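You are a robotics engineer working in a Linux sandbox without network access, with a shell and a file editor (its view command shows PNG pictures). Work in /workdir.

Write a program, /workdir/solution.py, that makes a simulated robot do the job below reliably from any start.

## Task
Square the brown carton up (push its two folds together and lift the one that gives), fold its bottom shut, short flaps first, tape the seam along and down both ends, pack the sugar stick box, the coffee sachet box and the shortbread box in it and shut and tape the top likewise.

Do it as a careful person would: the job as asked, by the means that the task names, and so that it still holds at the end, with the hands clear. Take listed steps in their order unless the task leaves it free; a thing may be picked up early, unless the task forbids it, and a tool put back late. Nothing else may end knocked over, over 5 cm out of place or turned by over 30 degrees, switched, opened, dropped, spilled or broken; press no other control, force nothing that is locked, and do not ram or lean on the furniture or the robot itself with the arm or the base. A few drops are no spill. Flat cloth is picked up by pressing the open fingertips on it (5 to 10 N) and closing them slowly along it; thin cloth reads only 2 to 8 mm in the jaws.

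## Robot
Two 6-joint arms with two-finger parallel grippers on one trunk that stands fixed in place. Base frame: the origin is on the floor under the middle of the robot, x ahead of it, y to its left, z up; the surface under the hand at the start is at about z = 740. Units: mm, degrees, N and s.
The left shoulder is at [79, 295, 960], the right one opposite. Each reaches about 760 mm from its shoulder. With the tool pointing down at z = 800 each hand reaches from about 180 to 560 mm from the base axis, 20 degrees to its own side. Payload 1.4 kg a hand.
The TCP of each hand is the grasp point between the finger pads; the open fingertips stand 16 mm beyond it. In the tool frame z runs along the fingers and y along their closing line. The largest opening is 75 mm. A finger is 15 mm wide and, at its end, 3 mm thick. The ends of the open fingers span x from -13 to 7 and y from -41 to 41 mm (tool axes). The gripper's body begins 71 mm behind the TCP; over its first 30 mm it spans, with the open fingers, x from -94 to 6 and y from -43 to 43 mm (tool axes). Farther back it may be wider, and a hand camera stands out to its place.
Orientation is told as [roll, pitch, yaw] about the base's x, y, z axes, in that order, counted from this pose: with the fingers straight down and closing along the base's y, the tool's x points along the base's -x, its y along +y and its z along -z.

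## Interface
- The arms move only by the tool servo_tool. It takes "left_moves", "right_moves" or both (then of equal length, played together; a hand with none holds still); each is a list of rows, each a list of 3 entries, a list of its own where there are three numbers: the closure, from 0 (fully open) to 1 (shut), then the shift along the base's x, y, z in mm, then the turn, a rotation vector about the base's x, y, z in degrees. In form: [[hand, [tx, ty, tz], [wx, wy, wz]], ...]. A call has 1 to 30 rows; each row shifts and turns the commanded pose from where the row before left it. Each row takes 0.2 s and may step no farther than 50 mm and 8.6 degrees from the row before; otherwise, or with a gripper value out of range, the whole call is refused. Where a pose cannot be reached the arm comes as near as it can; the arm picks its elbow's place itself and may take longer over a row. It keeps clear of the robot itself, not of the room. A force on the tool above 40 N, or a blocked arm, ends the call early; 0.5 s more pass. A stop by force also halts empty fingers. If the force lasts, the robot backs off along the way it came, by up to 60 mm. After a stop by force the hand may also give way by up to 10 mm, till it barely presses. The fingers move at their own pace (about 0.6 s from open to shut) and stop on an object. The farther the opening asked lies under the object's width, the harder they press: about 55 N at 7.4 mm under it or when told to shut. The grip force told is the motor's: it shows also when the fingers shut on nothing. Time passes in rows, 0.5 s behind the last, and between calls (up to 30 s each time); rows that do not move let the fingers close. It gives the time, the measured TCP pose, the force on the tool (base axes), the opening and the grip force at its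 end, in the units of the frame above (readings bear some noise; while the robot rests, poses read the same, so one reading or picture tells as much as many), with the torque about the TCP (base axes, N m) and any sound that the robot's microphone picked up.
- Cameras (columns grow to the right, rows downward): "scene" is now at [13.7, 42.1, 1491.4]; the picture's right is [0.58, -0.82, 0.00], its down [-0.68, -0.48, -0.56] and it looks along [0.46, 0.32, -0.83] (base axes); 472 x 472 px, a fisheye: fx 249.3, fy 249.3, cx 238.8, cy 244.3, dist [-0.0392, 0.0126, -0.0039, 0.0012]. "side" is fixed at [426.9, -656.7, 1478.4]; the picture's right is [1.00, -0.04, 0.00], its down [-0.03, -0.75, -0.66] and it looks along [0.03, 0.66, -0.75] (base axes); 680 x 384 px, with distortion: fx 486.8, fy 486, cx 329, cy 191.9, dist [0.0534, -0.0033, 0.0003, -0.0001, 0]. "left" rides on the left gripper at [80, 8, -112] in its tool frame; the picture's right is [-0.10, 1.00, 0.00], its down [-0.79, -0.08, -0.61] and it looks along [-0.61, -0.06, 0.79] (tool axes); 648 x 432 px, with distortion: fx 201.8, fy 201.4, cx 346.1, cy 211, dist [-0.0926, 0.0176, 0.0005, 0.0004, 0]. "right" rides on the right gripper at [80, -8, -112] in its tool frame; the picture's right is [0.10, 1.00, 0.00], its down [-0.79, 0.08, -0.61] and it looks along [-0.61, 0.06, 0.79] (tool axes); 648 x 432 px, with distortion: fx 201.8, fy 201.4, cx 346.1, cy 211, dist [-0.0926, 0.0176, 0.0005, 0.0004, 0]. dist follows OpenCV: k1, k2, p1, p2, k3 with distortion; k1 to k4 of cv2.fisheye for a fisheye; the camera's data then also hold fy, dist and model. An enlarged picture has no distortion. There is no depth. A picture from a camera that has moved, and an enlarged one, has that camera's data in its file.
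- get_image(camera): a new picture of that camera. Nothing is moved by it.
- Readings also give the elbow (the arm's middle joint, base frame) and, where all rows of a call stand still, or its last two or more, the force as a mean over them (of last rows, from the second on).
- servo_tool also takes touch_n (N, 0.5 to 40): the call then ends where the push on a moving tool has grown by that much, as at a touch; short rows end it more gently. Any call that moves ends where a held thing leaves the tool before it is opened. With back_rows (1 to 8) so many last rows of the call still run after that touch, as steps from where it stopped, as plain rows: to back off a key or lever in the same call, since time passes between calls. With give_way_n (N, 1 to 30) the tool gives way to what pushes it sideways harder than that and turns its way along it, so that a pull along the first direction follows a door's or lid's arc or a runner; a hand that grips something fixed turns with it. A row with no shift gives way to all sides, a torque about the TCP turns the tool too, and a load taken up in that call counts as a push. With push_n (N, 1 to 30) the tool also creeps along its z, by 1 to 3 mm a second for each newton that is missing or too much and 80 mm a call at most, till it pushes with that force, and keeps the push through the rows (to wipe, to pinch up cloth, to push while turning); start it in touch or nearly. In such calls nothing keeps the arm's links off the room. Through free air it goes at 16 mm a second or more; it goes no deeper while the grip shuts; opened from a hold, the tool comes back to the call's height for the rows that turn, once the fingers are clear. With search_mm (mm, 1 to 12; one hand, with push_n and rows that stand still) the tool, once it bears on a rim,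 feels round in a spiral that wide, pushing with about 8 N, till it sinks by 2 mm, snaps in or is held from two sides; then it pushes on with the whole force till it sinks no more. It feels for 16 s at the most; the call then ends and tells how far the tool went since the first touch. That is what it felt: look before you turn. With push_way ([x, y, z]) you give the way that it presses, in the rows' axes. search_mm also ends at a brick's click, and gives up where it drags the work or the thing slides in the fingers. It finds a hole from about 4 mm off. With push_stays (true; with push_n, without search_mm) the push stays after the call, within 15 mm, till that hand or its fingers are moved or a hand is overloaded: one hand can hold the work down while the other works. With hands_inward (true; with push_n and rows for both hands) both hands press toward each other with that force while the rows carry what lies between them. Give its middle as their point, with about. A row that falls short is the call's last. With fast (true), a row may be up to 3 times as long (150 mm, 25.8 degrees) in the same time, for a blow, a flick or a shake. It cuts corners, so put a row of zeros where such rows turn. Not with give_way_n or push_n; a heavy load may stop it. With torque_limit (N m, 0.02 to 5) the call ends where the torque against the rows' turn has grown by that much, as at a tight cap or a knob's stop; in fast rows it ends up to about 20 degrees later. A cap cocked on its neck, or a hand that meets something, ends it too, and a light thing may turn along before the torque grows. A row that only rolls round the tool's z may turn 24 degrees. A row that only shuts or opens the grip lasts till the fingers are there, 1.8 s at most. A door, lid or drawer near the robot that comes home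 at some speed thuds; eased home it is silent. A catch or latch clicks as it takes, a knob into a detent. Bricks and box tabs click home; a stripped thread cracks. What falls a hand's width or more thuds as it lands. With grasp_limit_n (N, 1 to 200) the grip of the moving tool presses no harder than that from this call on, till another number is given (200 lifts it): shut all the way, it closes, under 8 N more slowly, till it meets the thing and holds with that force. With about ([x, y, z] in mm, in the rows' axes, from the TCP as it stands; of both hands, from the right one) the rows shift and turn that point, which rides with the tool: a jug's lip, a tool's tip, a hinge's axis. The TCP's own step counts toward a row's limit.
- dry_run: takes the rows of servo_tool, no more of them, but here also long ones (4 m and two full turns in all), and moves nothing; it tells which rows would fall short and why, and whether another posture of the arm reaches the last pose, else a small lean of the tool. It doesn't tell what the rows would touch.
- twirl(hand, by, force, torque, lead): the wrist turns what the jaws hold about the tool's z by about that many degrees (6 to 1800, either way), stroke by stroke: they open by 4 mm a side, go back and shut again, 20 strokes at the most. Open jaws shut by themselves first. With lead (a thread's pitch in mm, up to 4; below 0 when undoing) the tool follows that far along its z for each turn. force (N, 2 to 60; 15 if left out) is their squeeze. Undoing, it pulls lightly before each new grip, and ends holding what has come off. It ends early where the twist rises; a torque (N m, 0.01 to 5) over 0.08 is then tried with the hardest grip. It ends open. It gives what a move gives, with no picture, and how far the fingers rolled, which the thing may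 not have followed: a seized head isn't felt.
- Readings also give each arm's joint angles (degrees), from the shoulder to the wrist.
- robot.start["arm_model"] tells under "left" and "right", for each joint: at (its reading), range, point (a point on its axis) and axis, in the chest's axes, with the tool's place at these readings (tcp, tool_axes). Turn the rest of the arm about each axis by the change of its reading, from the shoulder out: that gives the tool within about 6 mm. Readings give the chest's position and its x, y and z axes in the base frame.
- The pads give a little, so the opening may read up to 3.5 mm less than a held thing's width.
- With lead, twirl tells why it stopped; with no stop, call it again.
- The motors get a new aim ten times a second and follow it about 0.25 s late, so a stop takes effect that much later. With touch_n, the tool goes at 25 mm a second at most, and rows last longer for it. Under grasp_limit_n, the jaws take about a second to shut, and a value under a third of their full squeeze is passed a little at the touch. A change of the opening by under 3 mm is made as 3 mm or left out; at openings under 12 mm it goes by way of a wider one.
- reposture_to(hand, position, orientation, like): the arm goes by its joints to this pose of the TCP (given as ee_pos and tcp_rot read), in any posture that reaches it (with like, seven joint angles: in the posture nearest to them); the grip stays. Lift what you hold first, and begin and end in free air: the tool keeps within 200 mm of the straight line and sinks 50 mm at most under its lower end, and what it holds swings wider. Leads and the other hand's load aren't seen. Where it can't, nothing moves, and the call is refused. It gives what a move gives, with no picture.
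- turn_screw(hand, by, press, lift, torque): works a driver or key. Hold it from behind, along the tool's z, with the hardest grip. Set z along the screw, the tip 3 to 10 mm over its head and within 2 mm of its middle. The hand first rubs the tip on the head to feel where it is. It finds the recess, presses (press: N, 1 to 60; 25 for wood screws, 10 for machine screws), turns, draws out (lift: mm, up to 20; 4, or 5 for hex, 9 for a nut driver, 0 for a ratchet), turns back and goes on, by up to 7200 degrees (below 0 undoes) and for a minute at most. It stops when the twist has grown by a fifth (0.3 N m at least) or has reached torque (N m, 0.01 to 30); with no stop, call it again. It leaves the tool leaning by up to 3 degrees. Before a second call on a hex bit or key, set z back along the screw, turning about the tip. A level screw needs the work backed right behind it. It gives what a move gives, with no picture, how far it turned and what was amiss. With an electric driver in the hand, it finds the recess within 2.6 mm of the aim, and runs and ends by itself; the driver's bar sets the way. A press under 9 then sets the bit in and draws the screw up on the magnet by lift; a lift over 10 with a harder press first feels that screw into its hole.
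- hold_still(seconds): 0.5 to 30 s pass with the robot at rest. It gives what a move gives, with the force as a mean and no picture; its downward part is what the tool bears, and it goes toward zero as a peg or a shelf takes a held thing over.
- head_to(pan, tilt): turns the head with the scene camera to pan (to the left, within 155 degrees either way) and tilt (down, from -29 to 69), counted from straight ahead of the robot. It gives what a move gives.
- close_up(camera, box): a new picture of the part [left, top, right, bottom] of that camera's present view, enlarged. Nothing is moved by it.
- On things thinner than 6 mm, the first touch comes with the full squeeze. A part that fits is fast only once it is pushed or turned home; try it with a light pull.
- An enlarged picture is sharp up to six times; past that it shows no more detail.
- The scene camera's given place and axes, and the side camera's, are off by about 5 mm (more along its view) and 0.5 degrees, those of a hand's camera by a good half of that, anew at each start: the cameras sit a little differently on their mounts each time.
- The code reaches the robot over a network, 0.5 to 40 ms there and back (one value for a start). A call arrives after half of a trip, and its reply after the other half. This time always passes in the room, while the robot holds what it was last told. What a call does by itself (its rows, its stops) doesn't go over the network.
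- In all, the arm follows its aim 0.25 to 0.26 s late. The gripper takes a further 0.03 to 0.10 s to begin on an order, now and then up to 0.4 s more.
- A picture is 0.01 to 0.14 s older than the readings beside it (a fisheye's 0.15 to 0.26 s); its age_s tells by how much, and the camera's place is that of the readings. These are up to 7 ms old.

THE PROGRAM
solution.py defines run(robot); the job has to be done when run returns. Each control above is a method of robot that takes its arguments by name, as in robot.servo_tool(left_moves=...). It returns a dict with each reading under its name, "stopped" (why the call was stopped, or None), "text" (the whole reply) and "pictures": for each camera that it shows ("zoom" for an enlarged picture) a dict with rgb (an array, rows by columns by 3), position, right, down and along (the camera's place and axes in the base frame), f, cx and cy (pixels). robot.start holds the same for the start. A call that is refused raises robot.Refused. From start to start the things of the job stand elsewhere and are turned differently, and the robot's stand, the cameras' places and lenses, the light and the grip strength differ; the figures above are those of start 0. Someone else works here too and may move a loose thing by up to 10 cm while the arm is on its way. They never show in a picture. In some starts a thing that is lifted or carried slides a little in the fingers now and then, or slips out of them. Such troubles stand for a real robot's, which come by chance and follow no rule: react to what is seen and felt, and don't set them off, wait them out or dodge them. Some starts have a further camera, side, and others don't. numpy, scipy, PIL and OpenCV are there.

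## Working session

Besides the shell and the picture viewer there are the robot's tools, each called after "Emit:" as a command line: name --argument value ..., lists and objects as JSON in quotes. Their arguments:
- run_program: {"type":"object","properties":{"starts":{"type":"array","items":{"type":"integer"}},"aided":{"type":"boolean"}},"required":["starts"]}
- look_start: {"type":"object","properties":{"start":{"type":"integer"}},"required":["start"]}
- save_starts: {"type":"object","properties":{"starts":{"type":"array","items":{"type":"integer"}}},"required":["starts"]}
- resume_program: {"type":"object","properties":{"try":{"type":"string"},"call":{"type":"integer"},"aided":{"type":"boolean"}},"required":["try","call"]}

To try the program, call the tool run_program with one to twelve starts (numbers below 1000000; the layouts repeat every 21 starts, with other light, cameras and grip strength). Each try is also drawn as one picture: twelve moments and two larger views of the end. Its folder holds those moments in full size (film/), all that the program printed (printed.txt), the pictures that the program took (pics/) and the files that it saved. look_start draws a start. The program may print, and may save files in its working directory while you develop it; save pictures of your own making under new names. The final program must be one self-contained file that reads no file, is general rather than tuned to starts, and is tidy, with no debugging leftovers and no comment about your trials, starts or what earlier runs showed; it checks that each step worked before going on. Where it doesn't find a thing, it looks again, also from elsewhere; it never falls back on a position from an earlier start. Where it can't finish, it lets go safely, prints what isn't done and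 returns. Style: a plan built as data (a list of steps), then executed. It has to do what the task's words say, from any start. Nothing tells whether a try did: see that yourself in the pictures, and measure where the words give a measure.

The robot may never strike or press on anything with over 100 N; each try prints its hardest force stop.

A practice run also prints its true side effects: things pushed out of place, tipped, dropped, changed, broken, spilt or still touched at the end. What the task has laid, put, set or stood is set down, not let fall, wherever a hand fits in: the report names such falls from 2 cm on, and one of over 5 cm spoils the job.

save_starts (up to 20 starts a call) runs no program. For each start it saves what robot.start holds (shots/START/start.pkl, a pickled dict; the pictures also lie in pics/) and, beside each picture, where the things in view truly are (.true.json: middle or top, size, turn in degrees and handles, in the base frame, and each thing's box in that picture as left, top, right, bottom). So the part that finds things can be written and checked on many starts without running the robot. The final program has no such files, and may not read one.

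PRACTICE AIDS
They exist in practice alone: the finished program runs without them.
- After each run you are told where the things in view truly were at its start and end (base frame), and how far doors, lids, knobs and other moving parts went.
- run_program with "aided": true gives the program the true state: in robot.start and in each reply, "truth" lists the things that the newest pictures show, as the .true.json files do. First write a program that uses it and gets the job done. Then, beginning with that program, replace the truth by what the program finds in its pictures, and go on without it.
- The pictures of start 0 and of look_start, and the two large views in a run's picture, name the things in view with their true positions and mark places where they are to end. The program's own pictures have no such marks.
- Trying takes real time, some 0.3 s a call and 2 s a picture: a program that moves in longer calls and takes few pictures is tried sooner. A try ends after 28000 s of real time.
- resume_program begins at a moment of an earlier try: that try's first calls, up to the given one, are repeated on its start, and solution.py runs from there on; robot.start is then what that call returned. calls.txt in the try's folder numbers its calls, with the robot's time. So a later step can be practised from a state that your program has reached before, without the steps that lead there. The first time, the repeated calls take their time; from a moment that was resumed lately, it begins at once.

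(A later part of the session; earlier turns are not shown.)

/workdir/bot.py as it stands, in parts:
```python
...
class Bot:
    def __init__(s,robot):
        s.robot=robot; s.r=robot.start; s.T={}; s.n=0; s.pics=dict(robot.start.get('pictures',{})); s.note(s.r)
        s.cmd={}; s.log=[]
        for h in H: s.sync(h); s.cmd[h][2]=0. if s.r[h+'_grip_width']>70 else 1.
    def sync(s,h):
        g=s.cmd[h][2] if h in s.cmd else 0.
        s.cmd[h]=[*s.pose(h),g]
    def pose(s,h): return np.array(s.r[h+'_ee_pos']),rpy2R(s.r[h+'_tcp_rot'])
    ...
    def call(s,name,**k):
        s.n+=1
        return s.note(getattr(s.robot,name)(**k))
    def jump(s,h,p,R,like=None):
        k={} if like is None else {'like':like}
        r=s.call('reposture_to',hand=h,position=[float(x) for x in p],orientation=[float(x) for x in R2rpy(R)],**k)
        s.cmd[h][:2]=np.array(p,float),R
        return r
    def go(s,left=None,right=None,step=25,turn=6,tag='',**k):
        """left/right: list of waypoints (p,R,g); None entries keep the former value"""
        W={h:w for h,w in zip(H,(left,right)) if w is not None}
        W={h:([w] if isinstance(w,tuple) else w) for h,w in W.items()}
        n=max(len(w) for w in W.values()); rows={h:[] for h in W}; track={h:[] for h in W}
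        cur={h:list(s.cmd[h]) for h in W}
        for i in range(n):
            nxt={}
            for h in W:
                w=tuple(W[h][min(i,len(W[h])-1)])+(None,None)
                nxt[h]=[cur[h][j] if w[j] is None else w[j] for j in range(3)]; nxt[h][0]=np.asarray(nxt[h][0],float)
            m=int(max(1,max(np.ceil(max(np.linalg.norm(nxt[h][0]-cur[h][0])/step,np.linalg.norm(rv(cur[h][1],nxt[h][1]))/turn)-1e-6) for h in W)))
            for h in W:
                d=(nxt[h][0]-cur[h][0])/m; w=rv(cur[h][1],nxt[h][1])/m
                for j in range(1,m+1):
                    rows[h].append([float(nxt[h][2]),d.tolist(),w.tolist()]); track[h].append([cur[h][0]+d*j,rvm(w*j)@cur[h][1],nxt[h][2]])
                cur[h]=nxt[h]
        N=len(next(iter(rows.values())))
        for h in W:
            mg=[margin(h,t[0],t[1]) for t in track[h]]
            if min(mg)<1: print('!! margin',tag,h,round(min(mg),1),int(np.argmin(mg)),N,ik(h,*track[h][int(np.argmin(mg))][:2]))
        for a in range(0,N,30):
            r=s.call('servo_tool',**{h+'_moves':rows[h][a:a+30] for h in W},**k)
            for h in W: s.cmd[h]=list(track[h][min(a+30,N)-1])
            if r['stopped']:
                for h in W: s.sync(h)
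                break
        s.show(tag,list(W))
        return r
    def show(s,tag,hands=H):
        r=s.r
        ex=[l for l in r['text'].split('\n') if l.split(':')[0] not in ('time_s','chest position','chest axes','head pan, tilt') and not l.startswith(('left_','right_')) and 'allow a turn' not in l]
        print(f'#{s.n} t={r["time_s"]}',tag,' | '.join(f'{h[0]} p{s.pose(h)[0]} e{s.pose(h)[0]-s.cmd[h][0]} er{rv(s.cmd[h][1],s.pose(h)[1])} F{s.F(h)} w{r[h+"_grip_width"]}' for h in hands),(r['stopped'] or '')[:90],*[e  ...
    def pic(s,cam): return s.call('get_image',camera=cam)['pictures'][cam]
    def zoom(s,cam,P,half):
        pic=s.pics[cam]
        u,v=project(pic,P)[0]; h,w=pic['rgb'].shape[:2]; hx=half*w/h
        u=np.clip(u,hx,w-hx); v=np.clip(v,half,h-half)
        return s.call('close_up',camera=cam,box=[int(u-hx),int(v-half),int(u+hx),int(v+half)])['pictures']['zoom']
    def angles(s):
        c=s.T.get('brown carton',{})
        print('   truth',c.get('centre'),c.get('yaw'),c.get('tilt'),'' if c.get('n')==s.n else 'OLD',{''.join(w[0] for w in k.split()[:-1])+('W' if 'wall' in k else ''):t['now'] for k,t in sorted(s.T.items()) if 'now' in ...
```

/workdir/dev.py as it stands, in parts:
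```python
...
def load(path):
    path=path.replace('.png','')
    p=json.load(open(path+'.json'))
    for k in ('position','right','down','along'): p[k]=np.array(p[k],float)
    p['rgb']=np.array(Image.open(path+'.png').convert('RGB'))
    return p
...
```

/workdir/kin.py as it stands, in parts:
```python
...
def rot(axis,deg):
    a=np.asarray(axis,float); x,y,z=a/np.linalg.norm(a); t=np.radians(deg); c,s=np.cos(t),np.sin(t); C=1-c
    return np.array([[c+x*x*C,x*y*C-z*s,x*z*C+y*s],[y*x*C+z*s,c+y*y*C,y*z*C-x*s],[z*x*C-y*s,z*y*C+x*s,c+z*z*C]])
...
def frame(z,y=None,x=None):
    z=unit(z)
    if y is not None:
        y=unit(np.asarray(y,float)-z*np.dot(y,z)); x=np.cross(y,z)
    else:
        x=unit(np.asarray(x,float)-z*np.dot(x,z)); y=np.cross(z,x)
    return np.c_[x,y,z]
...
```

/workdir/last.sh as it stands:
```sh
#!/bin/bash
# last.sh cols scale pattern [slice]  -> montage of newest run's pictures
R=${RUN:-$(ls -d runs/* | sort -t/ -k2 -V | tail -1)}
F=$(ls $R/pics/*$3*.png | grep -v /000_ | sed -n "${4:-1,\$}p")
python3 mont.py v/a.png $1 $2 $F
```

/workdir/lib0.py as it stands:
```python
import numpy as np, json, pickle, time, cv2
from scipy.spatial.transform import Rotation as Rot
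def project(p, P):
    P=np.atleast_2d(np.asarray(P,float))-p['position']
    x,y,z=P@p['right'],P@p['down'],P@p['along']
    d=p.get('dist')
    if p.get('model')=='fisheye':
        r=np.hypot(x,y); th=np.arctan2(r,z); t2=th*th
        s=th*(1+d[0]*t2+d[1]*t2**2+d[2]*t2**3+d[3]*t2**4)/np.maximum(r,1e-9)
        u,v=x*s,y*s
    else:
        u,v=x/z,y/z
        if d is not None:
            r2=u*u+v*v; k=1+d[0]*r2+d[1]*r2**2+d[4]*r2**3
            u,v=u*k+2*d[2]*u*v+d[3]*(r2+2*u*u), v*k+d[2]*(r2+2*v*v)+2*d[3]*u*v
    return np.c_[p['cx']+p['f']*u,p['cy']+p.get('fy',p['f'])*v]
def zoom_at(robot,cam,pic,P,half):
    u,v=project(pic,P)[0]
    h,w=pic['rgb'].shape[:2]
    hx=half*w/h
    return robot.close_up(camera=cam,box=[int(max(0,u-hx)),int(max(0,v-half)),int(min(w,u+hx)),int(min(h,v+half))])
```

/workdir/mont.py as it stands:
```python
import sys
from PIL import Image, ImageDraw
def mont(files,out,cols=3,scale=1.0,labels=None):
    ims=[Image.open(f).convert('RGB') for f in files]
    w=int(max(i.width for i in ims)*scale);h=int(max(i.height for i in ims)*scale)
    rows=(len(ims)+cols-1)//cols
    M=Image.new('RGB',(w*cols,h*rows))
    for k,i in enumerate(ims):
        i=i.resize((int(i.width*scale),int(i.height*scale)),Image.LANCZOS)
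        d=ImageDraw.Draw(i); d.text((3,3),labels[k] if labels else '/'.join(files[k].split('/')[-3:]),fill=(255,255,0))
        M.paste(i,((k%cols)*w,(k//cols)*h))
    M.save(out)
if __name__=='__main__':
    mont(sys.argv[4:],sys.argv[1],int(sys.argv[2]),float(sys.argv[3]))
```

Emit:
run_program --starts '[1]' --aided true

```text
start 1: the program ran to its end; ended at 27 s after 22 calls; force stops 0; side effects: order carton left is still touched; order carton right is still touched; order carton back is still touched; picture: runs/008_start1/film.png
truly, at the start (base frame, mm): brown carton middle [471.0, -60.0, 742.0], turned -88.0 degrees; sugar stick box middle [330.0, 179.0, 758.0], turned 31.0 degrees; brown carton inside top [427.0, -62.0, 828.0], turned -88.0 degrees; coffee sachet box middle [462.0, 197.0, 760.0], turned -97.0 degrees; shortbread box middle [582.0, 190.0, 757.0], turned 12.0 degrees; brown carton left bottom flap middle [380.0, -29.0, 749.0], turned to 0.0 degrees (shut 90.0, open 0.0); brown carton front bottom flap middle [377.0, -64.0, 742.0], turned to 0.0 degrees (shut 90.0, open 0.0); brown carton back bottom flap middle [384.0, -234.0, 752.0], turned to 0.0 degrees (shut 90.0, open 0.0); brown carton left wall middle [470.0, -25.0, 749.0], turned to 2.0 degrees (shut 90.0, open 0.0); brown carton right bottom flap middle [390.0, -269.0, 745.0], turned to -0.0 degrees (shut 90.0, open 0.0); brown carton back wall middle [478.0, -230.0, 752.0], turned to 178.0 degrees (shut 90.0, open 0.0); brown carton left top flap middle [559.0, -21.0, 749.0], turned to 0.0 degrees (shut 90.0, open 0.0); brown carton right wall middle [480.0, -265.0, 745.0], turned to 2.0 degrees (shut 90.0, open 0.0); brown carton front top flap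 middle [565.0, -56.0, 742.0], turned to 0.0 degrees (shut 90.0, open 0.0); brown carton back top flap middle [572.0, -226.0, 752.0], turned to 0.0 degrees (shut 90.0, open 0.0); brown carton right top flap middle [570.0, -261.0, 745.0], turned to -0.0 degrees (shut 90.0, open 0.0)
truly, at the end (base frame, mm): brown carton middle [469.0, -41.0, 796.0], turned -83.0 degrees; sugar stick box middle [330.0, 179.0, 758.0], turned 31.0 degrees; brown carton inside top [419.0, -8.0, 873.0], turned -83.0 degrees; coffee sachet box middle [462.0, 197.0, 760.0], turned -97.0 degrees; shortbread box middle [582.0, 190.0, 757.0], turned 12.0 degrees; brown carton right wall middle [491.0, -221.0, 893.0], turned to 2.2 degrees (shut 90.0, open 0.0); brown carton back wall middle [487.0, -187.0, 883.0], turned to 177.8 degrees (shut 90.0, open 0.0); brown carton right bottom flap middle [402.0, -232.0, 893.0], turned to -0.0 degrees (shut 90.0, open 0.0); brown carton left wall middle [464.0, -7.0, 786.0], turned to 2.2 degrees (shut 90.0, open 0.0); brown carton back bottom flap middle [394.0, -198.0, 883.0], turned to 0.0 degrees (shut 90.0, open 0.0); brown carton back top flap middle [580.0, -175.0, 883.0], turned to 0.0 degrees (shut 90.0, open 0.0); brown carton left top flap middle [554.0, 4.0, 787.0], turned to 0.0 degrees (shut 90.0, open 0.0); brown carton left bottom flap middle [375.0, -18.0, 786.0], turned to 0.0 degrees (shut 90.0, open 0.0); brown carton front top flap middle [562.0, -30.0, 796.0], turned to -0.0 degrees (shut 90.0, open 0.0); brown carton front bottom flap middle [376.0, -53.0, 796.0], turned to -0.0 degrees (shut 90.0, open 0.0); red tape gun middle [602.0, -469.0, 769.0], turned 18.0 degrees
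truly, parts that move: brown carton left bottom flap turns from 90 (shut) to 0 (open) degrees: 0 at the start, 0 to 0 on the way, 0 at the end; brown carton front bottom flap turns from 90 (shut) to 0 (open) degrees: 0 at the start, 0 to 0 on the way, -0 at the end; brown carton back bottom flap turns from 90 (shut) to 0 (open) degrees: 0 at the start, 0 to 0 on the way, 0 at the end; brown carton left wall turns from 90 (shut) to 0 (open) degrees: 2 at the start, 2 to 2.2 on the way, 2.2 at the end; brown carton right bottom flap turns from 90 (shut) to 0 (open) degrees: -0 at the start, -0 to -0 on the way, -0 at the end; brown carton back wall turns from 90 (shut) to 0 (open) degrees: 178 at the start, 177.8 to 178 on the way, 177.8 at the end; brown carton left top flap turns from 90 (shut) to 0 (open) degrees: 0 at the start, 0 to 0 on the way, 0 at the end; brown carton right wall turns from 90 (shut) to 0 (open) degrees: 2 at the start, 2 to 2.2 on the way, 2.2 at the end
 'lb': 0.0, 'lt': 0.0, 'lW': 2.0, 'rb': -0.0, 'rt': -0.0, 'rW': 2.0}
#13 t=17.2  l p[465.5  73.3 756.6] e[ 1.1 13.6 12.4] er[2.2 1.3 2. ] F[1.6 3.6 7.2] w0.0 | r p[ 484.1 -297.9  856.8] e[ 10.3 -40.6 -12.5] er[-8.9 -2.9 -1.5] F[ 0.3 -6.9 -0.1] w75.1 
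   truth [465.0, -51.0, 767.0] -85.0 12  {'bb': 0.0, 'bt': 0.0, 'bW': 178.0, 'fb': 0.0, 'ft': -0.0, 'lb': 0.0, 'lt': 0.0, 'lW': 2.0, 'rb': -0.0, 'rW': 2.0}
#14 t=18.9  l p[465.5  73.3 756.5] e[ 1.1 13.6 12.3] er[2.  1.4 2. ] F[1.1 6.6 7. ] w0.0 | r p[ 497.7 -257.4  894.8] e[ 25.7 -51.2  -4. ] er[-9.6 -6.6 -3.2] F[-10.3  -7.1  10.2] w75.1 
   truth [470.0, -45.0, 788.0] -82.0 23  {'bb': 0.0, 'bt': 0.0, 'bW': 177.9, 'fb': 0.0, 'ft': -0.0, 'lb': 0.0, 'lt': 0.0, 'lW': 2.1, 'rb': -0.0, 'rW': 2.1}
#16 t=20.7  l p[465.5  73.6 756.4] e[ 1.1 13.9 12.2] er[2.  1.4 2. ] F[2.1 4.  7.4] w0.0 | r p[ 491.1 -214.4  918.6] e[ 21.2 -66.3   9.5] er[-9.5 -5.4 -5. ] F[  0.2 -17.9   8.3] w75.1 
   truth [469.0, -38.0, 803.0] -82.0 31  {'bb': 0.0, 'bt': 0.0, 'bW': 177.9, 'fb': 0.0, 'ft': -0.0, 'lb': 0.0, 'lt': 0.0, 'lW': 2.1, 'rb': -0.0, 'rW': 2.1}
#17 t=21.9  l p[465.6  73.7 756.3] e[ 1.2 14.  12.1] er[2.  1.4 2. ] F[0.3 4.4 8. ] w0.0 | r p[ 506.  -210.6  920.7] e[ 37.1 -92.   14.2] er[-13.2  -9.2  -6.5] F[  3.4 -23.5  13.8] w75.1 
   truth [473.0, -37.0, 804.0] -80.0 31  {'bb': 0.0, 'bt': 0.0, 'bW': 177.9, 'fb': 0.0, 'ft': -0.0, 'lb': 0.0, 'lt': 0.0, 'lW': 2.1, 'rb': -0.0, 'rW': 2.1}
#19 t=23.0  l p[465.6  73.8 756.3] e[ 1.2 14.1 12.1] er[2.  1.4 2.2] F[0.7 4.6 6.5] w0.0 | r p[ 540.4 -200.8  931.8] e[  72.5 -110.8   33. ] er[-15.2 -17.7  -7.9] F[  9.  -25.1  16. ] w75.1 
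   truth [481.0, -35.0, 807.0] -76.0 33  {'bb': 0.0, 'bt': 0.0, 'bW': 177.9, 'fb': 0.0, 'ft': -0.0, 'lb': 0.0, 'lt': 0.0, 'lW': 2.1, 'rb': -0.0, 'rt': -0.0, 'rW': 2.1}
#20 t=24.8  l p[465.5  73.6 756.4] e[ 1.1 13.9 12.2] er[1.9 1.5 2.2] F[0.5 4.6 6.6] w0.0 | r p[ 516.6 -208.3  929. ] e[ 46.7 -60.2  19.9] er[ -9.4 -12.1  -5.9] F[  5.9 -11.7   8.8] w75.1 
   truth [476.0, -37.0, 805.0] -79.0 32  {'bb': 0.0, 'bt': 0.0, 'bW': 177.8, 'fb': -0.0, 'ft': -0.0, 'lb': 0.0, 'lt': 0.0, 'lW': 2.2, 'rb': -0.0, 'rt': -0.0, 'rW': 2.2}
#21 t=26.5  l p[465.5  73.5 756.5] e[ 1.1 13.8 12.3] er[1.8 1.5 2.2] F[0.3 4.6 6.9] w0.0 | r p[ 484.3 -228.8  901.3] e[ 12.3 -22.6   2.5] er[-3.9 -2.9 -2.7] F[-7.6 -2.4  0.7] w75.1 
   truth [469.0, -41.0, 796.0] -83.0 27  {'bb': 0.0, 'bt': 0.0, 'bW': 177.8, 'fb': -0.0, 'ft': -0.0, 'lb': 0.0, 'lt': 0.0, 'lW': 2.2, 'rb': -0.0, 'rt': -0.0, 'rW': 2.2}
```

```bash
cd /workdir; R=$(ls -d runs/* | tail -1); head -20 $R/printed.txt | cut -c1-230; ./last.sh 2 0.8 side
```

```text
#2 t=3.9  l p[463.5  75.5 836.7] e[-0.4  0.8  2.5] er[ 0.3 -0.3  0. ] F[-8.9  3.3  0.4] w0.0 | r p[ 477.1 -336.7  855.1] e[0.5 1.2 1. ] er[-0.1 -0.2 -0.1] F[-13.6   6.2  -0.8] w75.1 
#3 t=6.0  l p[465.5  74.5 756.3] e[ 1.6 -0.2 12.1] er[ 0.2 -0.4  0. ] F[2.5 1.  5.2] w0.0 | r p[ 478.3 -337.8  775. ] e[1.7 0.1 8.9] er[-0.1 -0.2 -0.1] F[0.7 0.2 3.1] w74.9 
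#4 t=7.8  r p[ 480.3 -318.7  775.3] e[  4.8 -10.7   3.2] er[-1.3 -1.1 -0.5] F[10.8 -7.  -2.3] w75.1 
   truth [471.0, -56.0, 742.0] -87.0 0  {'bb': 0.0, 'bt': 0.0, 'bW': 178.0, 'fb': 0.0, 'ft': 0.0, 'lb': 0.0, 'lt': 0.0, 'lW': 2.0, 'rb': -0.0, 'rt': -0.0, 'rW': 2.0}
#6 t=9.3  r p[ 476.7 -314.   792.1] e[  1.3 -11.   -7. ] er[-1.5 -0.8 -0.2] F[ 1.9 -3.3 -2.8] w75.1 
   truth [470.0, -52.0, 747.0] -88.0 2  {'bb': 0.0, 'bt': 0.0, 'bW': 178.0, 'fb': 0.0, 'ft': 0.0, 'lb': 0.0, 'lt': 0.0, 'lW': 2.0, 'rb': -0.0, 'rt': -0.0, 'rW': 2.0}
#7 t=10.5  l p[465.1  73.3 756.2] e[ 0.7 13.6 12. ] er[0.8 1.  1.1] F[-6.3  8.2  7.6] w0.0 | r p[ 480.7 -310.8  796.4] e[  5.9 -22.8  -7.7] er[-3.6 -1.7 -0.8] F[ 3.7 -5.7 -0.6] w75.1 
   truth [471.0, -52.0, 748.0] -87.0 3  {'bb': 0.0, 'bt': 0.0, 'bW': 178.0, 'fb': 0.0, 'ft': 0.0, 'lb': 0.0, 'lt': 0.0, 'lW': 2.0, 'rb': -0.0, 'rt': -0.0, 'rW': 2.0}
#8 t=11.6  l p[465.4  71.7 756.3] e[ 0.4 27.  12.1] er[3.  1.4 2.1] F[-6.2 11.6 10.5] w0.0 | r p[ 484.2 -308.1  793.8] e[  9.9 -35.1 -10.3] er[-6.1 -2.7 -1.2] F[ 2.7 -8.9 -1.1] w75.1 
   truth [472.0, -52.0, 748.0] -87.0 3  {'bb': 0.0, 'bt': 0.0, 'bW': 178.0, 'fb': 0.0, 'ft': 0.0, 'lb': 0.0, 'lt': 0.0, 'lW': 2.0, 'rb': -0.0, 'rt': -0.0, 'rW': 2.0}
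#9 t=12.8  l p[465.1  70.2 756.3] e[-0.4 40.5 12.1] er[5.9 2.3 2.8] F[-7.1 13.9 11.2] w0.0 | r p[ 488.7 -305.7  791.7] e[ 14.9 -47.7 -12.4] er[-8.6 -3.7 -1.8] F[ 6.6 -9.9  0.8] w75.1 
   truth [473.0, -52.0, 748.0] -86.0 3  {'bb': 0.0, 'bt': 0.0, 'bW': 178.0, 'fb': 0.0, 'ft': -0.0, 'lb': 0.0, 'lt': 0.0, 'lW': 2.0, 'rb': -0.0, 'rt': -0.0, 'rW': 2.0}
#10 t=13.9  l p[464.9  68.5 756.3] e[-1.1 53.7 12.1] er[8.3 2.8 3.4] F[-6.3 15.3 12.6] w0.0 | r p[ 493.4 -302.7  790.5] e[ 20.1 -59.7 -13.6] er[-11.1  -4.7  -2.6] F[  4.9 -12.4  -0.4] w75.1 
   truth [474.0, -52.0, 748.0] -85.0 3  {'bb': 0.0, 'bt': 0.0, 'bW': 178.0, 'fb': 0.0, 'ft': -0.0, 'lb': 0.0, 'lt': 0.0, 'lW': 2.0, 'rb': -0.0, 'rt': -0.0, 'rW': 2.0}
#11 t=15.0  l p[465.2  67.2 756.5] e[-1.3 67.4 12.3] er[11.3  3.6  4. ] F[-5.8 18.  15.1] w0.0 | r p[ 499.1 -299.9  789.6] e[ 26.4 -71.9 -14.5] er[-13.6  -6.   -3.5] F[  3.8 -15.8  -0.5] w75.1 
   truth [470.0, -53.0, 748.0] -83.0 3  {'bb': 0.0, 'bt': 0.0, 'bW': 178.0, 'fb': 0.0, 'ft': -0.0, 'lb': 0.0, 'lt': 0.0, 'lW': 2.0, 'rb': -0.0, 'rt': -0.0, 'rW': 2.0}
#13 t=17.2  l p[465.5  73.3 756.6] e[ 1.1 13.6 12.4] er[2.2 1.3 2. ] F[1.6 3.6 7.2] w0.0 | r p[ 484.1 -297.9  856.8] e[ 10.3 -40.6 -12.5] er[-8.9 -2.9 -1.5] F[ 0.3 -6.9 -0.1] w75.1 
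   truth [465.0, -51.0, 767.0] -85.0 12  {'bb': 0.0, 'bt': 0.0, 'bW': 178.0, 'fb': 0.0, 'ft': -0.0, 'lb': 0.0, 'lt': 0.0, 'lW': 2.0, 'rb': -0.0, 'rW': 2.0}
#14 t=18.9  l p[465.5  73.3 756.5] e[ 1.1 13.6 12.3] er[2.  1.4 2. ] F[1.1 6.6 7. ] w0.0 | r p[ 497.7 -257.4  894.8] e[ 25.7 -51.2  -4. ] er[-9.6 -6.6 -3.2] F[-10.3  -7.1  10.2] w75.1 
   truth [470.0, -45.0, 788.0] -82.0 23  {'bb': 0.0, 'bt': 0.0, 'bW': 177.9, 'fb': 0.0, 'ft': -0.0, 'lb': 0.0, 'lt': 0.0, 'lW': 2.1, 'rb': -0.0, 'rW': 2.1}
```

View /workdir/v/a.png

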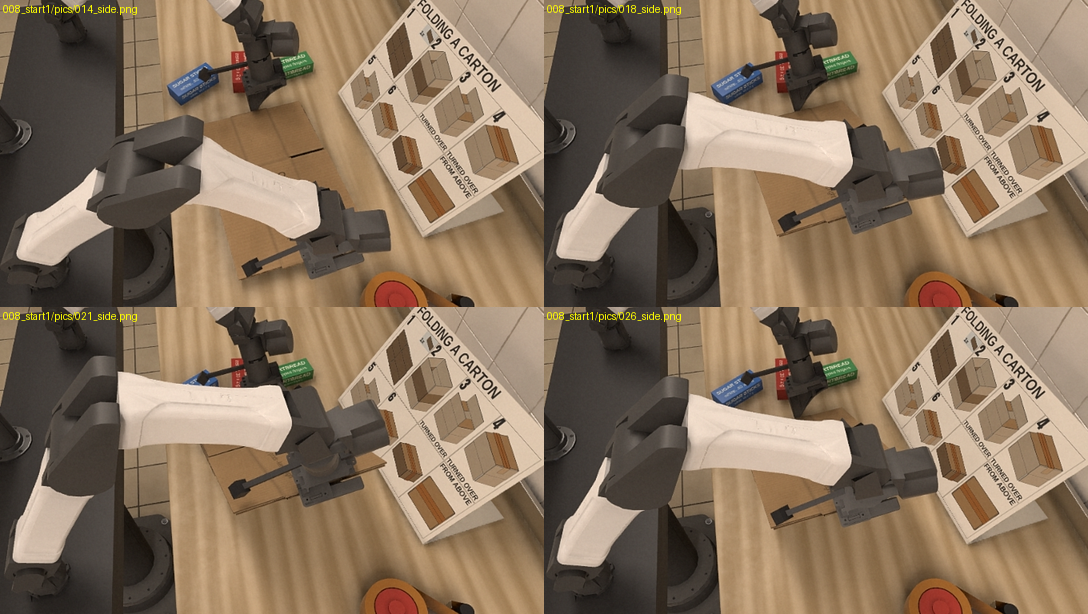

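```bash
cd /workdir; python3 - <<'E'
s=open('bot.py').read()
s=s.replace("""    def sync(s,h):""","""    def resume(s,run,n):
        L=pickle.load(open(f'/workdir/runs/{run}/cmdlog.pkl','rb')); s.cmd=L[max(k for k in L if k<=n)]; s.n=n; s.log={k:v for k,v in L.items() if k<=n}
    def keep(s):
        s.log[s.n]={h:list(c) for h,c in s.cmd.items()}; pickle.dump(s.log,open('cmdlog.pkl','wb'))
    def sync(s,h):""").replace("s.log=[]","s.log={}")
s=s.replace("        s.cmd[h][:2]=np.array(p,float),R\n","        s.cmd[h][:2]=np.array(p,float),R; s.keep()\n")
s=s.replace("        s.show(tag,list(W))\n","        s.keep(); s.show(tag,list(W))\n")
s=s.replace("""{''.join(w[0] for w in k.split()[:-1])+('W' if 'wall' in k else ''):t['now'] for k,t in sorted(s.T.items()) if 'now' in t and t['n']==s.n})""",
"""' '.join(''.join(w[0] for w in k.split()[:-1])+('W' if 'wall' in k else '')+'='+str(t['now']) for k,t in sorted(s.T.items()) if 'now' in t and t['n']==s.n and abs(t['now'])>.5))""")
s+='''
def at(P,R,o=(0,0,16)): return np.asarray(P,float)-R@np.array(o,float)
'''
open('bot.py','w').write(s)
E
cat > solution.py <<'E'
import sys,warnings; sys.path.insert(0,'/workdir'); warnings.simplefilter('ignore')
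from bot import *
def run(robot):
    b=Bot(robot)
    c=np.array([471,-60,740.]); y=np.radians(-88); a=np.array([np.cos(y),np.sin(y),0]); t=np.cross(Z,a)
    RR=rot(t,45)@rot(a,15)@frame(-Z,y=-a)
    b.cmd['right']=[np.array([473.0,-235.7,902.7]),RR,1]
    b.zoom('right',b.pose('right')[0]-RR[:,2]*30,110) if 'right' in b.pics else 0
    b.pic('right'); b.pic('left')
    for i in range(1,7):
        b.go(right=(np.array([473.0,-235.7,902.7])+i/6*np.array([-2,54.7,9.6]),)); b.show('',['left']); b.angles()
        if i in (2,4): b.pic('right')
    b.pic('right'); b.pic('left')
    for i in range(3):
        b.call('hold_still',seconds=2); b.show(''); b.angles()
E
```

```text
(no output)
```

Emit:
resume_program --try "007_start1" --call 20 --aided true

```text
start 1: the program ran to its end; ended at 30 s after 15 calls; force stops 0; side effects: order carton left is still touched; order carton right is still touched; picture: runs/009_start1/film.png
truly, at the start (base frame, mm): brown carton middle [471.0, -60.0, 742.0], turned -88.0 degrees; sugar stick box middle [330.0, 179.0, 758.0], turned 31.0 degrees; brown carton inside top [427.0, -62.0, 828.0], turned -88.0 degrees; coffee sachet box middle [462.0, 197.0, 760.0], turned -97.0 degrees; shortbread box middle [582.0, 190.0, 757.0], turned 12.0 degrees; brown carton left bottom flap middle [380.0, -29.0, 749.0], turned to 0.0 degrees (shut 90.0, open 0.0); brown carton front bottom flap middle [377.0, -64.0, 742.0], turned to 0.0 degrees (shut 90.0, open 0.0); brown carton back bottom flap middle [384.0, -234.0, 752.0], turned to 0.0 degrees (shut 90.0, open 0.0); brown carton left wall middle [470.0, -25.0, 749.0], turned to 2.0 degrees (shut 90.0, open 0.0); brown carton right bottom flap middle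 [390.0, -269.0, 745.0], turned to -0.0 degrees (shut 90.0, open 0.0); brown carton back wall middle [478.0, -230.0, 752.0], turned to 178.0 degrees (shut 90.0, open 0.0); brown carton left top flap middle [559.0, -21.0, 749.0], turned to 0.0 degrees (shut 90.0, open 0.0); brown carton right wall middle [480.0, -265.0, 745.0], turned to 2.0 degrees (shut 90.0, open 0.0); brown carton front top flap middle [565.0, -56.0, 742.0], turned to 0.0 degrees (shut 90.0, open 0.0); brown carton back top flap middle [572.0, -226.0, 752.0], turned to 0.0 degrees (shut 90.0, open 0.0); brown carton right top flap middle [570.0, -261.0, 745.0], turned to -0.0 degrees (shut 90.0, open 0.0)
truly, at the end (base frame, mm): brown carton middle [472.0, -31.0, 808.0], turned -87.0 degrees; sugar stick box middle [330.0, 179.0, 758.0], turned 31.0 degrees; brown carton inside top [424.0, 15.0, 880.0], turned -87.0 degrees; coffee sachet box middle [462.0, 197.0, 760.0], turned -97.0 degrees; shortbread box middle [582.0, 190.0, 757.0], turned 12.0 degrees; brown carton right wall middle [480.0, -176.0, 947.0], turned to 24.4 degrees (shut 90.0, open 0.0); brown carton back wall middle [477.0, -118.0, 955.0], turned to 155.6 degrees (shut 90.0, open 0.0); brown carton left wall middle [468.0, 27.0, 816.0], turned to 24.4 degrees (shut 90.0, open 0.0); brown carton right bottom flap middle [390.0, -181.0, 947.0], turned to -0.2 degrees (shut 90.0, open 0.0); brown carton right top flap middle [570.0, -171.0, 947.0], turned to -0.1 degrees (shut 90.0, open 0.0); brown carton back bottom flap middle [383.0, -124.0, 955.0], turned to 0.2 degrees (shut 90.0, open 0.0); brown carton left bottom flap middle [379.0, 21.0, 816.0], turned to 0.0 degrees (shut 90.0, open 0.0); brown carton left top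 flap middle [558.0, 32.0, 816.0], turned to 0.0 degrees (shut 90.0, open 0.0); brown carton back top flap middle [571.0, -113.0, 955.0], turned to 0.1 degrees (shut 90.0, open 0.0); brown carton front bottom flap middle [378.0, -36.0, 808.0], turned to -0.0 degrees (shut 90.0, open 0.0); brown carton front top flap middle [565.0, -25.0, 808.0], turned to 0.3 degrees (shut 90.0, open 0.0)
truly, parts that move: brown carton left bottom flap turns from 90 (shut) to 0 (open) degrees: 0 at the start, 0 to 0 on the way, 0 at the end; brown carton front bottom flap turns from 90 (shut) to 0 (open) degrees: 0 at the start, 0 to 0 on the way, -0 at the end; brown carton back bottom flap turns from 90 (shut) to 0 (open) degrees: 0 at the start, 0 to 0.2 on the way, 0.2 at the end; brown carton left wall turns from 90 (shut) to 0 (open) degrees: 2 at the start, 2 to 42.1 on the way, 24.4 at the end; brown carton right bottom flap turns from 90 (shut) to 0 (open) degrees: -0 at the start, -0.2 to -0 on the way, -0.2 at the end; brown carton back wall turns from 90 (shut) to 0 (open) degrees: 178 at the start, 137.9 to 178 on the way, 155.6 at the end; brown carton left top flap turns from 90 (shut) to 0 (open) degrees: 0 at the start, 0 to 0 on the way, 0 at the end; brown carton right wall turns from 90 (shut) to 0 (open) degrees: 2 at the start, 2 to 42.1 on the way, 24.4 at the end
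#3 t=18.6  r p[ 480.2 -242.5  906.8] e[  7.5 -15.9   2.5] er[-1.4 -1.7 -1.8] F[-0.2 -6.6  2.9] w0.0 
#3 t=18.6  l p[464.   79.8 755.4] e[0.  0.1 0. ] er[0. 0. 0.] F[2.  0.5 0.3] w0.0 
   truth [472.0, -30.0, 807.0] -86.0 32  bW=177.5 lW=2.5 rW=2.5
#4 t=19.3  r p[ 481.2 -236.9  914.6] e[  8.9 -19.4   8.7] er[-1.  -2.1 -2.4] F[ 2.6 -9.5  4.8] w0.0 
#4 t=19.3  l p[464.   79.8 755.4] e[0.  0.1 0. ] er[0. 0. 0.] F[2.1 0.  0.4] w0.0 
   truth [472.0, -29.0, 809.0] -86.0 34  bW=177.5 lW=2.5 rW=2.5
#6 t=20.1  r p[ 484.  -231.3  921.7] e[ 12.  -23.   14.2] er[-0.6 -2.7 -2.9] F[  2.2 -11.8   6.6] w0.0 
#6 t=20.1  l p[464.   79.8 755.4] e[0.  0.1 0. ] er[0. 0. 0.] F[2.2 0.6 0.3] w0.0 
   truth [473.0, -28.0, 811.0] -86.0 35  bW=177.5 lW=2.5 rW=2.5
#7 t=20.8  r p[ 486.8 -225.5  929.3] e[ 15.1 -26.3  20.2] er[-0.  -3.4 -3.5] F[  3.4 -12.8   8. ] w0.0 
#7 t=20.8  l p[464.   79.9 755.3] e[ 0.   0.2 -0.1] er[0.1 0.  0. ] F[ 2.4  0.7 -0.6] w0.0 
   truth [473.0, -26.0, 813.0] -85.0 36  bW=177.5 lW=2.5 rW=2.5
#9 t=21.6  r p[ 488.5 -219.3  936.6] e[ 17.2 -29.2  25.9] er[ 0.5 -4.1 -4.2] F[  1.9 -14.1   9.4] w0.0 
#9 t=21.6  l p[464.1  79.9 755.3] e[ 0.1  0.2 -0.1] er[ 0.1 -0.1  0. ] F[2.2 0.3 1.4] w0.0 
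   truth [474.0, -25.0, 815.0] -85.0 37  bW=177.5 lW=2.5 rW=2.5
#10 t=22.4  r p[ 482.5 -192.6  932.5] e[ 11.5 -11.6  20.2] er[ 0.3 -3.6 -1.9] F[-0.2 -4.4  5.7] w0.0 
#10 t=22.4  l p[464.   79.8 755.4] e[0.  0.1 0. ] er[0. 0. 0.] F[1.7 0.6 0.1] w0.0 
   truth [473.0, -39.0, 794.0] -86.0 25  bW=138.2 lW=41.8 rW=41.8
#13 t=24.9  l p[464.   79.7 755.5] e[0.  0.  0.1] er[0. 0. 0.] F[1.9 1.4 1. ] w0.0 | r p[ 478.5 -184.4  925.1] e[ 7.5 -3.4 12.8] er[ 0.3 -2.4 -0.6] F[ 0.2 -1.2  2.8] w0.0 
   truth [472.0, -31.0, 808.0] -87.0 34  bW=155.6 lW=24.4 rW=24.4
#14 t=27.5  l p[464.   79.7 755.5] e[0.  0.  0.1] er[ 0.1 -0.1  0. ] F[2.2 1.2 0.9] w0.0 | r p[ 478.2 -184.2  924.6] e[ 7.2 -3.2 12.3] er[ 0.2 -2.3 -0.6] F[ 0.3 -0.8  3.2] w0.0 
   truth [472.0, -31.0, 808.0] -87.0 34  bW=155.6 lW=24.4 rW=24.4
#15 t=30.0  l p[463.9  79.7 755.5] e[-0.1  0.   0.1] er[ 0.1 -0.1  0. ] F[2.3 1.4 0.2] w0.0 | r p[ 478.  -184.   924.6] e[ 7.  -3.  12.3] er[ 0.2 -2.3 -0.6] F[-0.4 -1.3  3.1] w0.0 
   truth [472.0, -31.0, 808.0] -87.0 34  bW=155.6 lW=24.4 rW=24.4
```

```bash
cd /workdir; R=$(ls -d runs/* | tail -1); ls $R $R/pics | grep -v json | tr '\n' ' '; head -8 $R/printed.txt | cut -c1-230; ./last.sh 3 1 "[tm]"
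```

```text
runs/009_start1: calls.txt cmdlog.pkl film film.png pics printed.txt solution.py  runs/009_start1/pics: 025_right.png 026_left.png 029_right.png 032_right.png 036_right.png 037_left.png #3 t=18.6  r p[ 480.2 -242.5  906.8] e[  7.5 -15.9   2.5] er[-1.4 -1.7 -1.8] F[-0.2 -6.6  2.9] w0.0 
#3 t=18.6  l p[464.   79.8 755.4] e[0.  0.1 0. ] er[0. 0. 0.] F[2.  0.5 0.3] w0.0 
   truth [472.0, -30.0, 807.0] -86.0 32  bW=177.5 lW=2.5 rW=2.5
#4 t=19.3  r p[ 481.2 -236.9  914.6] e[  8.9 -19.4   8.7] er[-1.  -2.1 -2.4] F[ 2.6 -9.5  4.8] w0.0 
#4 t=19.3  l p[464.   79.8 755.4] e[0.  0.1 0. ] er[0. 0. 0.] F[2.1 0.  0.4] w0.0 
   truth [472.0, -29.0, 809.0] -86.0 34  bW=177.5 lW=2.5 rW=2.5
#6 t=20.1  r p[ 484.  -231.3  921.7] e[ 12.  -23.   14.2] er[-0.6 -2.7 -2.9] F[  2.2 -11.8   6.6] w0.0 
#6 t=20.1  l p[464.   79.8 755.4] e[0.  0.1 0. ] er[0. 0. 0.] F[2.2 0.6 0.3] w0.0 
```

View /workdir/v/a.png

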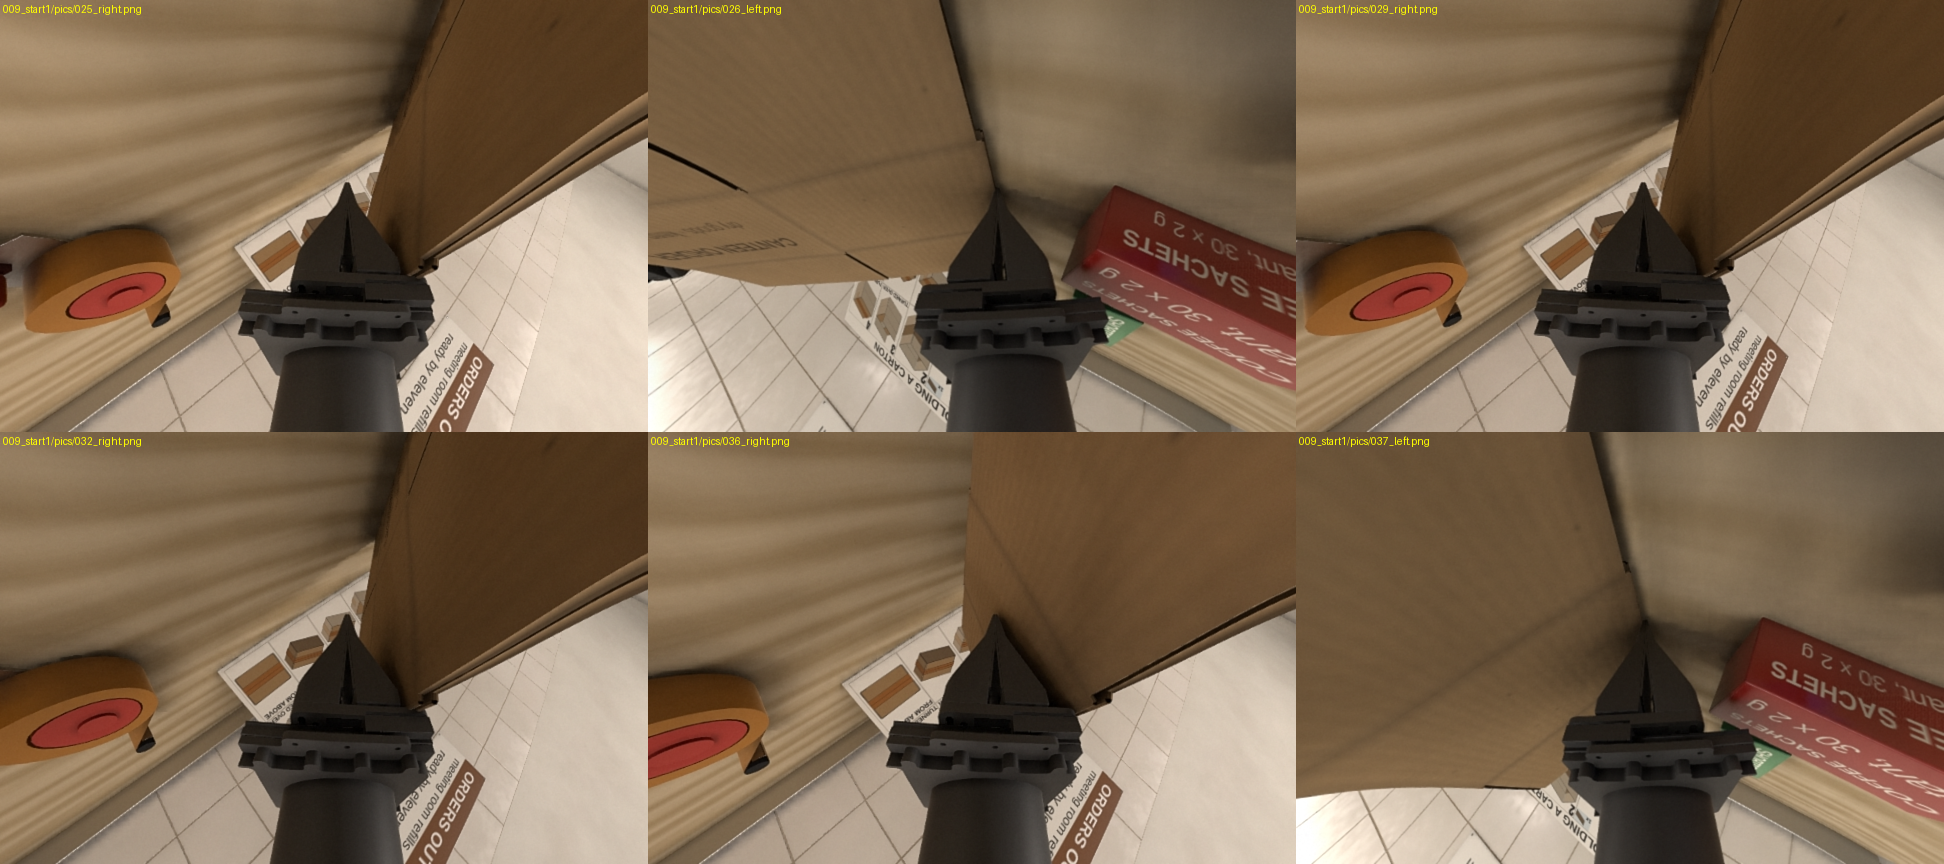

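```bash
cd /workdir; cat > solution.py <<'E'
import sys,warnings; sys.path.insert(0,'/workdir'); warnings.simplefilter('ignore')
from bot import *
def run(robot):
    b=Bot(robot)
    b.call('close_up',camera='right',box=[380,215,488,287])
    b.call('close_up',camera='left',box=[280,110,415,200])
    p,R=b.pose('left')
    b.go(left=(p+[-50,40,30],)); b.pic('left')
    b.zoom('left',[466,68,744],40)
    b.zoom('left',[380,65,744],40)
E
```

```text
(no output)
```

Emit:
resume_program --try "007_start1" --call 20 --aided true

```text
start 1: the program ran to its end; ended at 19 s after 6 calls; force stops 0; side effects: order carton right is still touched; picture: runs/010_start1/film.png
truly, at the start (base frame, mm): brown carton middle [471.0, -60.0, 742.0], turned -88.0 degrees; sugar stick box middle [330.0, 179.0, 758.0], turned 31.0 degrees; brown carton inside top [427.0, -62.0, 828.0], turned -88.0 degrees; coffee sachet box middle [462.0, 197.0, 760.0], turned -97.0 degrees; shortbread box middle [582.0, 190.0, 757.0], turned 12.0 degrees; brown carton left bottom flap middle [380.0, -29.0, 749.0], turned to 0.0 degrees (shut 90.0, open 0.0); brown carton front bottom flap middle [377.0, -64.0, 742.0], turned to 0.0 degrees (shut 90.0, open 0.0); brown carton back bottom flap middle [384.0, -234.0, 752.0], turned to 0.0 degrees (shut 90.0, open 0.0); brown carton left wall middle [470.0, -25.0, 749.0], turned to 2.0 degrees (shut 90.0, open 0.0); brown carton right bottom flap middle [390.0, -269.0, 745.0], turned to -0.0 degrees (shut 90.0, open 0.0); brown carton back wall middle [478.0, -230.0, 752.0], turned to 178.0 degrees (shut 90.0, open 0.0); brown carton left top flap middle [559.0, -21.0, 749.0], turned to 0.0 degrees (shut 90.0, open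 0.0); brown carton right wall middle [480.0, -265.0, 745.0], turned to 2.0 degrees (shut 90.0, open 0.0); brown carton front top flap middle [565.0, -56.0, 742.0], turned to 0.0 degrees (shut 90.0, open 0.0); brown carton back top flap middle [572.0, -226.0, 752.0], turned to 0.0 degrees (shut 90.0, open 0.0); brown carton right top flap middle [570.0, -261.0, 745.0], turned to -0.0 degrees (shut 90.0, open 0.0)
truly, at the end (base frame, mm): brown carton middle [472.0, -25.0, 804.0], turned -86.0 degrees; sugar stick box middle [330.0, 179.0, 758.0], turned 31.0 degrees; brown carton inside top [424.0, 17.0, 878.0], turned -86.0 degrees; coffee sachet box middle [462.0, 197.0, 760.0], turned -97.0 degrees; shortbread box middle [582.0, 190.0, 757.0], turned 12.0 degrees; brown carton right wall middle [483.0, -198.0, 914.0], turned to 2.5 degrees (shut 90.0, open 0.0); brown carton back wall middle [481.0, -164.0, 902.0], turned to 177.5 degrees (shut 90.0, open 0.0); brown carton right bottom flap middle [393.0, -204.0, 914.0], turned to -0.2 degrees (shut 90.0, open 0.0); brown carton right top flap middle [573.0, -192.0, 914.0], turned to -0.1 degrees (shut 90.0, open 0.0); brown carton left bottom flap middle [380.0, 3.0, 792.0], turned to 0.0 degrees (shut 90.0, open 0.0); brown carton back bottom flap middle [387.0, -170.0, 902.0], turned to 0.2 degrees (shut 90.0, open 0.0); brown carton left wall middle [469.0, 9.0, 792.0], turned to 2.5 degrees (shut 90.0, open 0.0); brown carton back top flap middle [575.0, -158.0, 902.0], turned to 0.1 degrees (shut 90.0, open 0.0); brown carton front bottom flap middle [378.0, -32.0, 804.0], turned to -0.0 degrees (shut 90.0, open 0.0); brown carton left top flap middle [559.0, 15.0, 792.0], turned to 0.0 degrees (shut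 90.0, open 0.0); brown carton front top flap middle [565.0, -19.0, 804.0], turned to 0.2 degrees (shut 90.0, open 0.0)
truly, parts that move: brown carton left bottom flap turns from 90 (shut) to 0 (open) degrees: 0 at the start, 0 to 0 on the way, 0 at the end; brown carton front bottom flap turns from 90 (shut) to 0 (open) degrees: 0 at the start, 0 to 0 on the way, -0 at the end; brown carton back bottom flap turns from 90 (shut) to 0 (open) degrees: 0 at the start, 0 to 0.2 on the way, 0.2 at the end; brown carton left wall turns from 90 (shut) to 0 (open) degrees: 2 at the start, 2 to 2.5 on the way, 2.5 at the end; brown carton right bottom flap turns from 90 (shut) to 0 (open) degrees: -0 at the start, -0.2 to -0 on the way, -0.2 at the end; brown carton back wall turns from 90 (shut) to 0 (open) degrees: 178 at the start, 177.5 to 178 on the way, 177.5 at the end; brown carton left top flap turns from 90 (shut) to 0 (open) degrees: 0 at the start, 0 to 0 on the way, 0 at the end; brown carton right wall turns from 90 (shut) to 0 (open) degrees: 2 at the start, 2 to 2.5 on the way, 2.5 at the end
#3 t=19.0  l p[410.9 118.2 780.8] e[-3.1 -1.5 -4.6] er[ 1.4  0.1 -0.1] F[ 4.5 -1.8 -1. ] w0.0
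```

```bash
cd /workdir; ./last.sh 2 1 zoom
```

```text
(no output)
```

View /workdir/v/a.png

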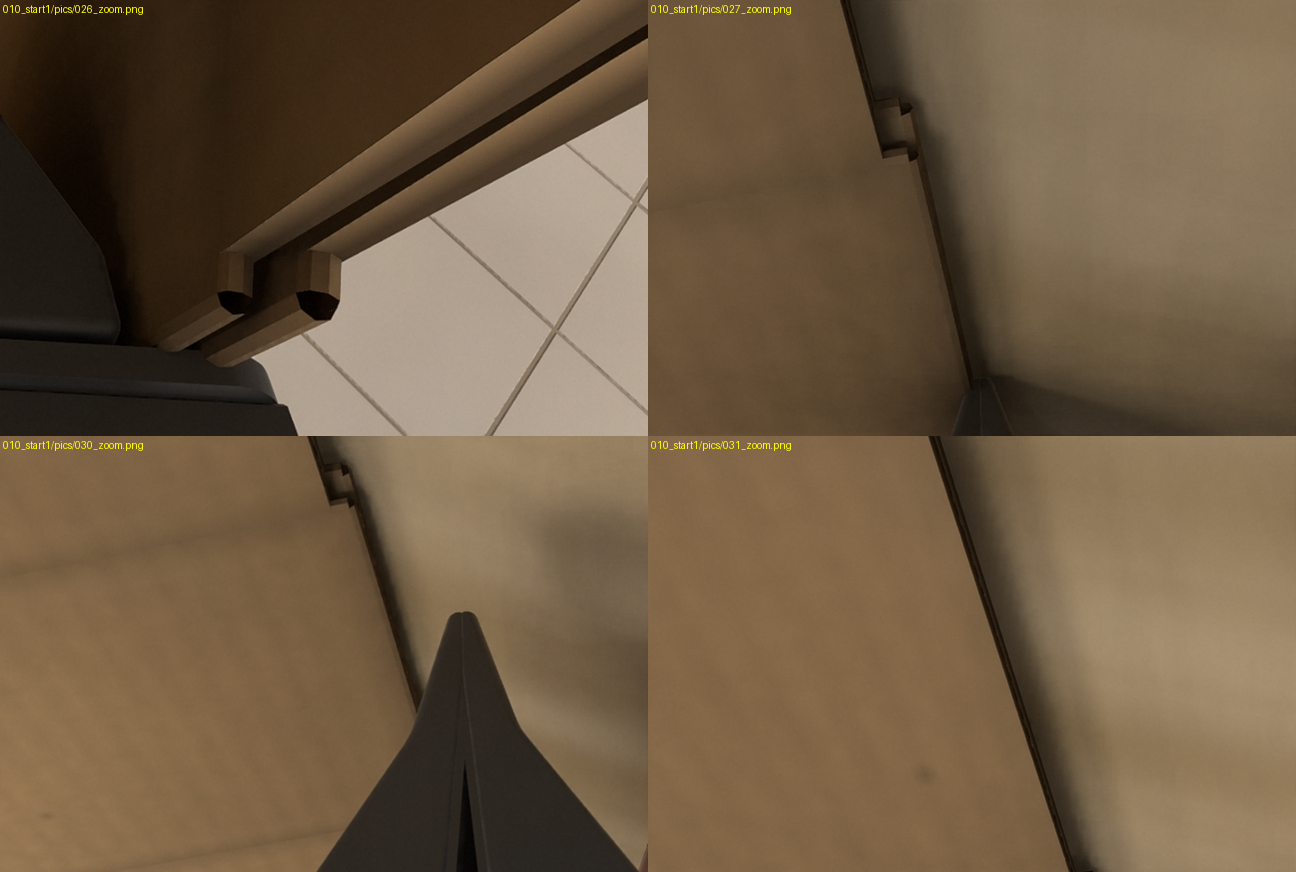

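```bash
cd /workdir; cat > solution.py <<'E'
import sys,warnings; sys.path.insert(0,'/workdir'); warnings.simplefilter('ignore')
from bot import *
def run(robot):
    b=Bot(robot)
    c=np.array([471,-50,740.]); y=np.radians(-87); a=np.array([np.cos(y),np.sin(y),0]); t=np.cross(Z,a)
    RR=frame(-Z*np.cos(.75)-a*np.sin(.75)+0.1*t,y=-a); o=(0,-37.5,16)
    b.go(right=([478,-360,800],)); b.angles()
    h=c+a*120
    def P(al,r=170): x=np.radians(al); return h+r*(a*np.cos(x)+Z*np.sin(x))
    b.go(right=(at(P(21)+a*20-Z*20,RR,o),RR,0)); b.angles()
    for al in (30,50,70,85,100,110,90,70,50):
        b.go(right=(at(P(al,145),RR,o),),step=10); b.angles()
        if al in (100,50): b.pic('side')
    b.call('hold_still',seconds=10); b.angles()
    b.call('hold_still',seconds=20); b.angles()
E
```

```text
(no output)
```

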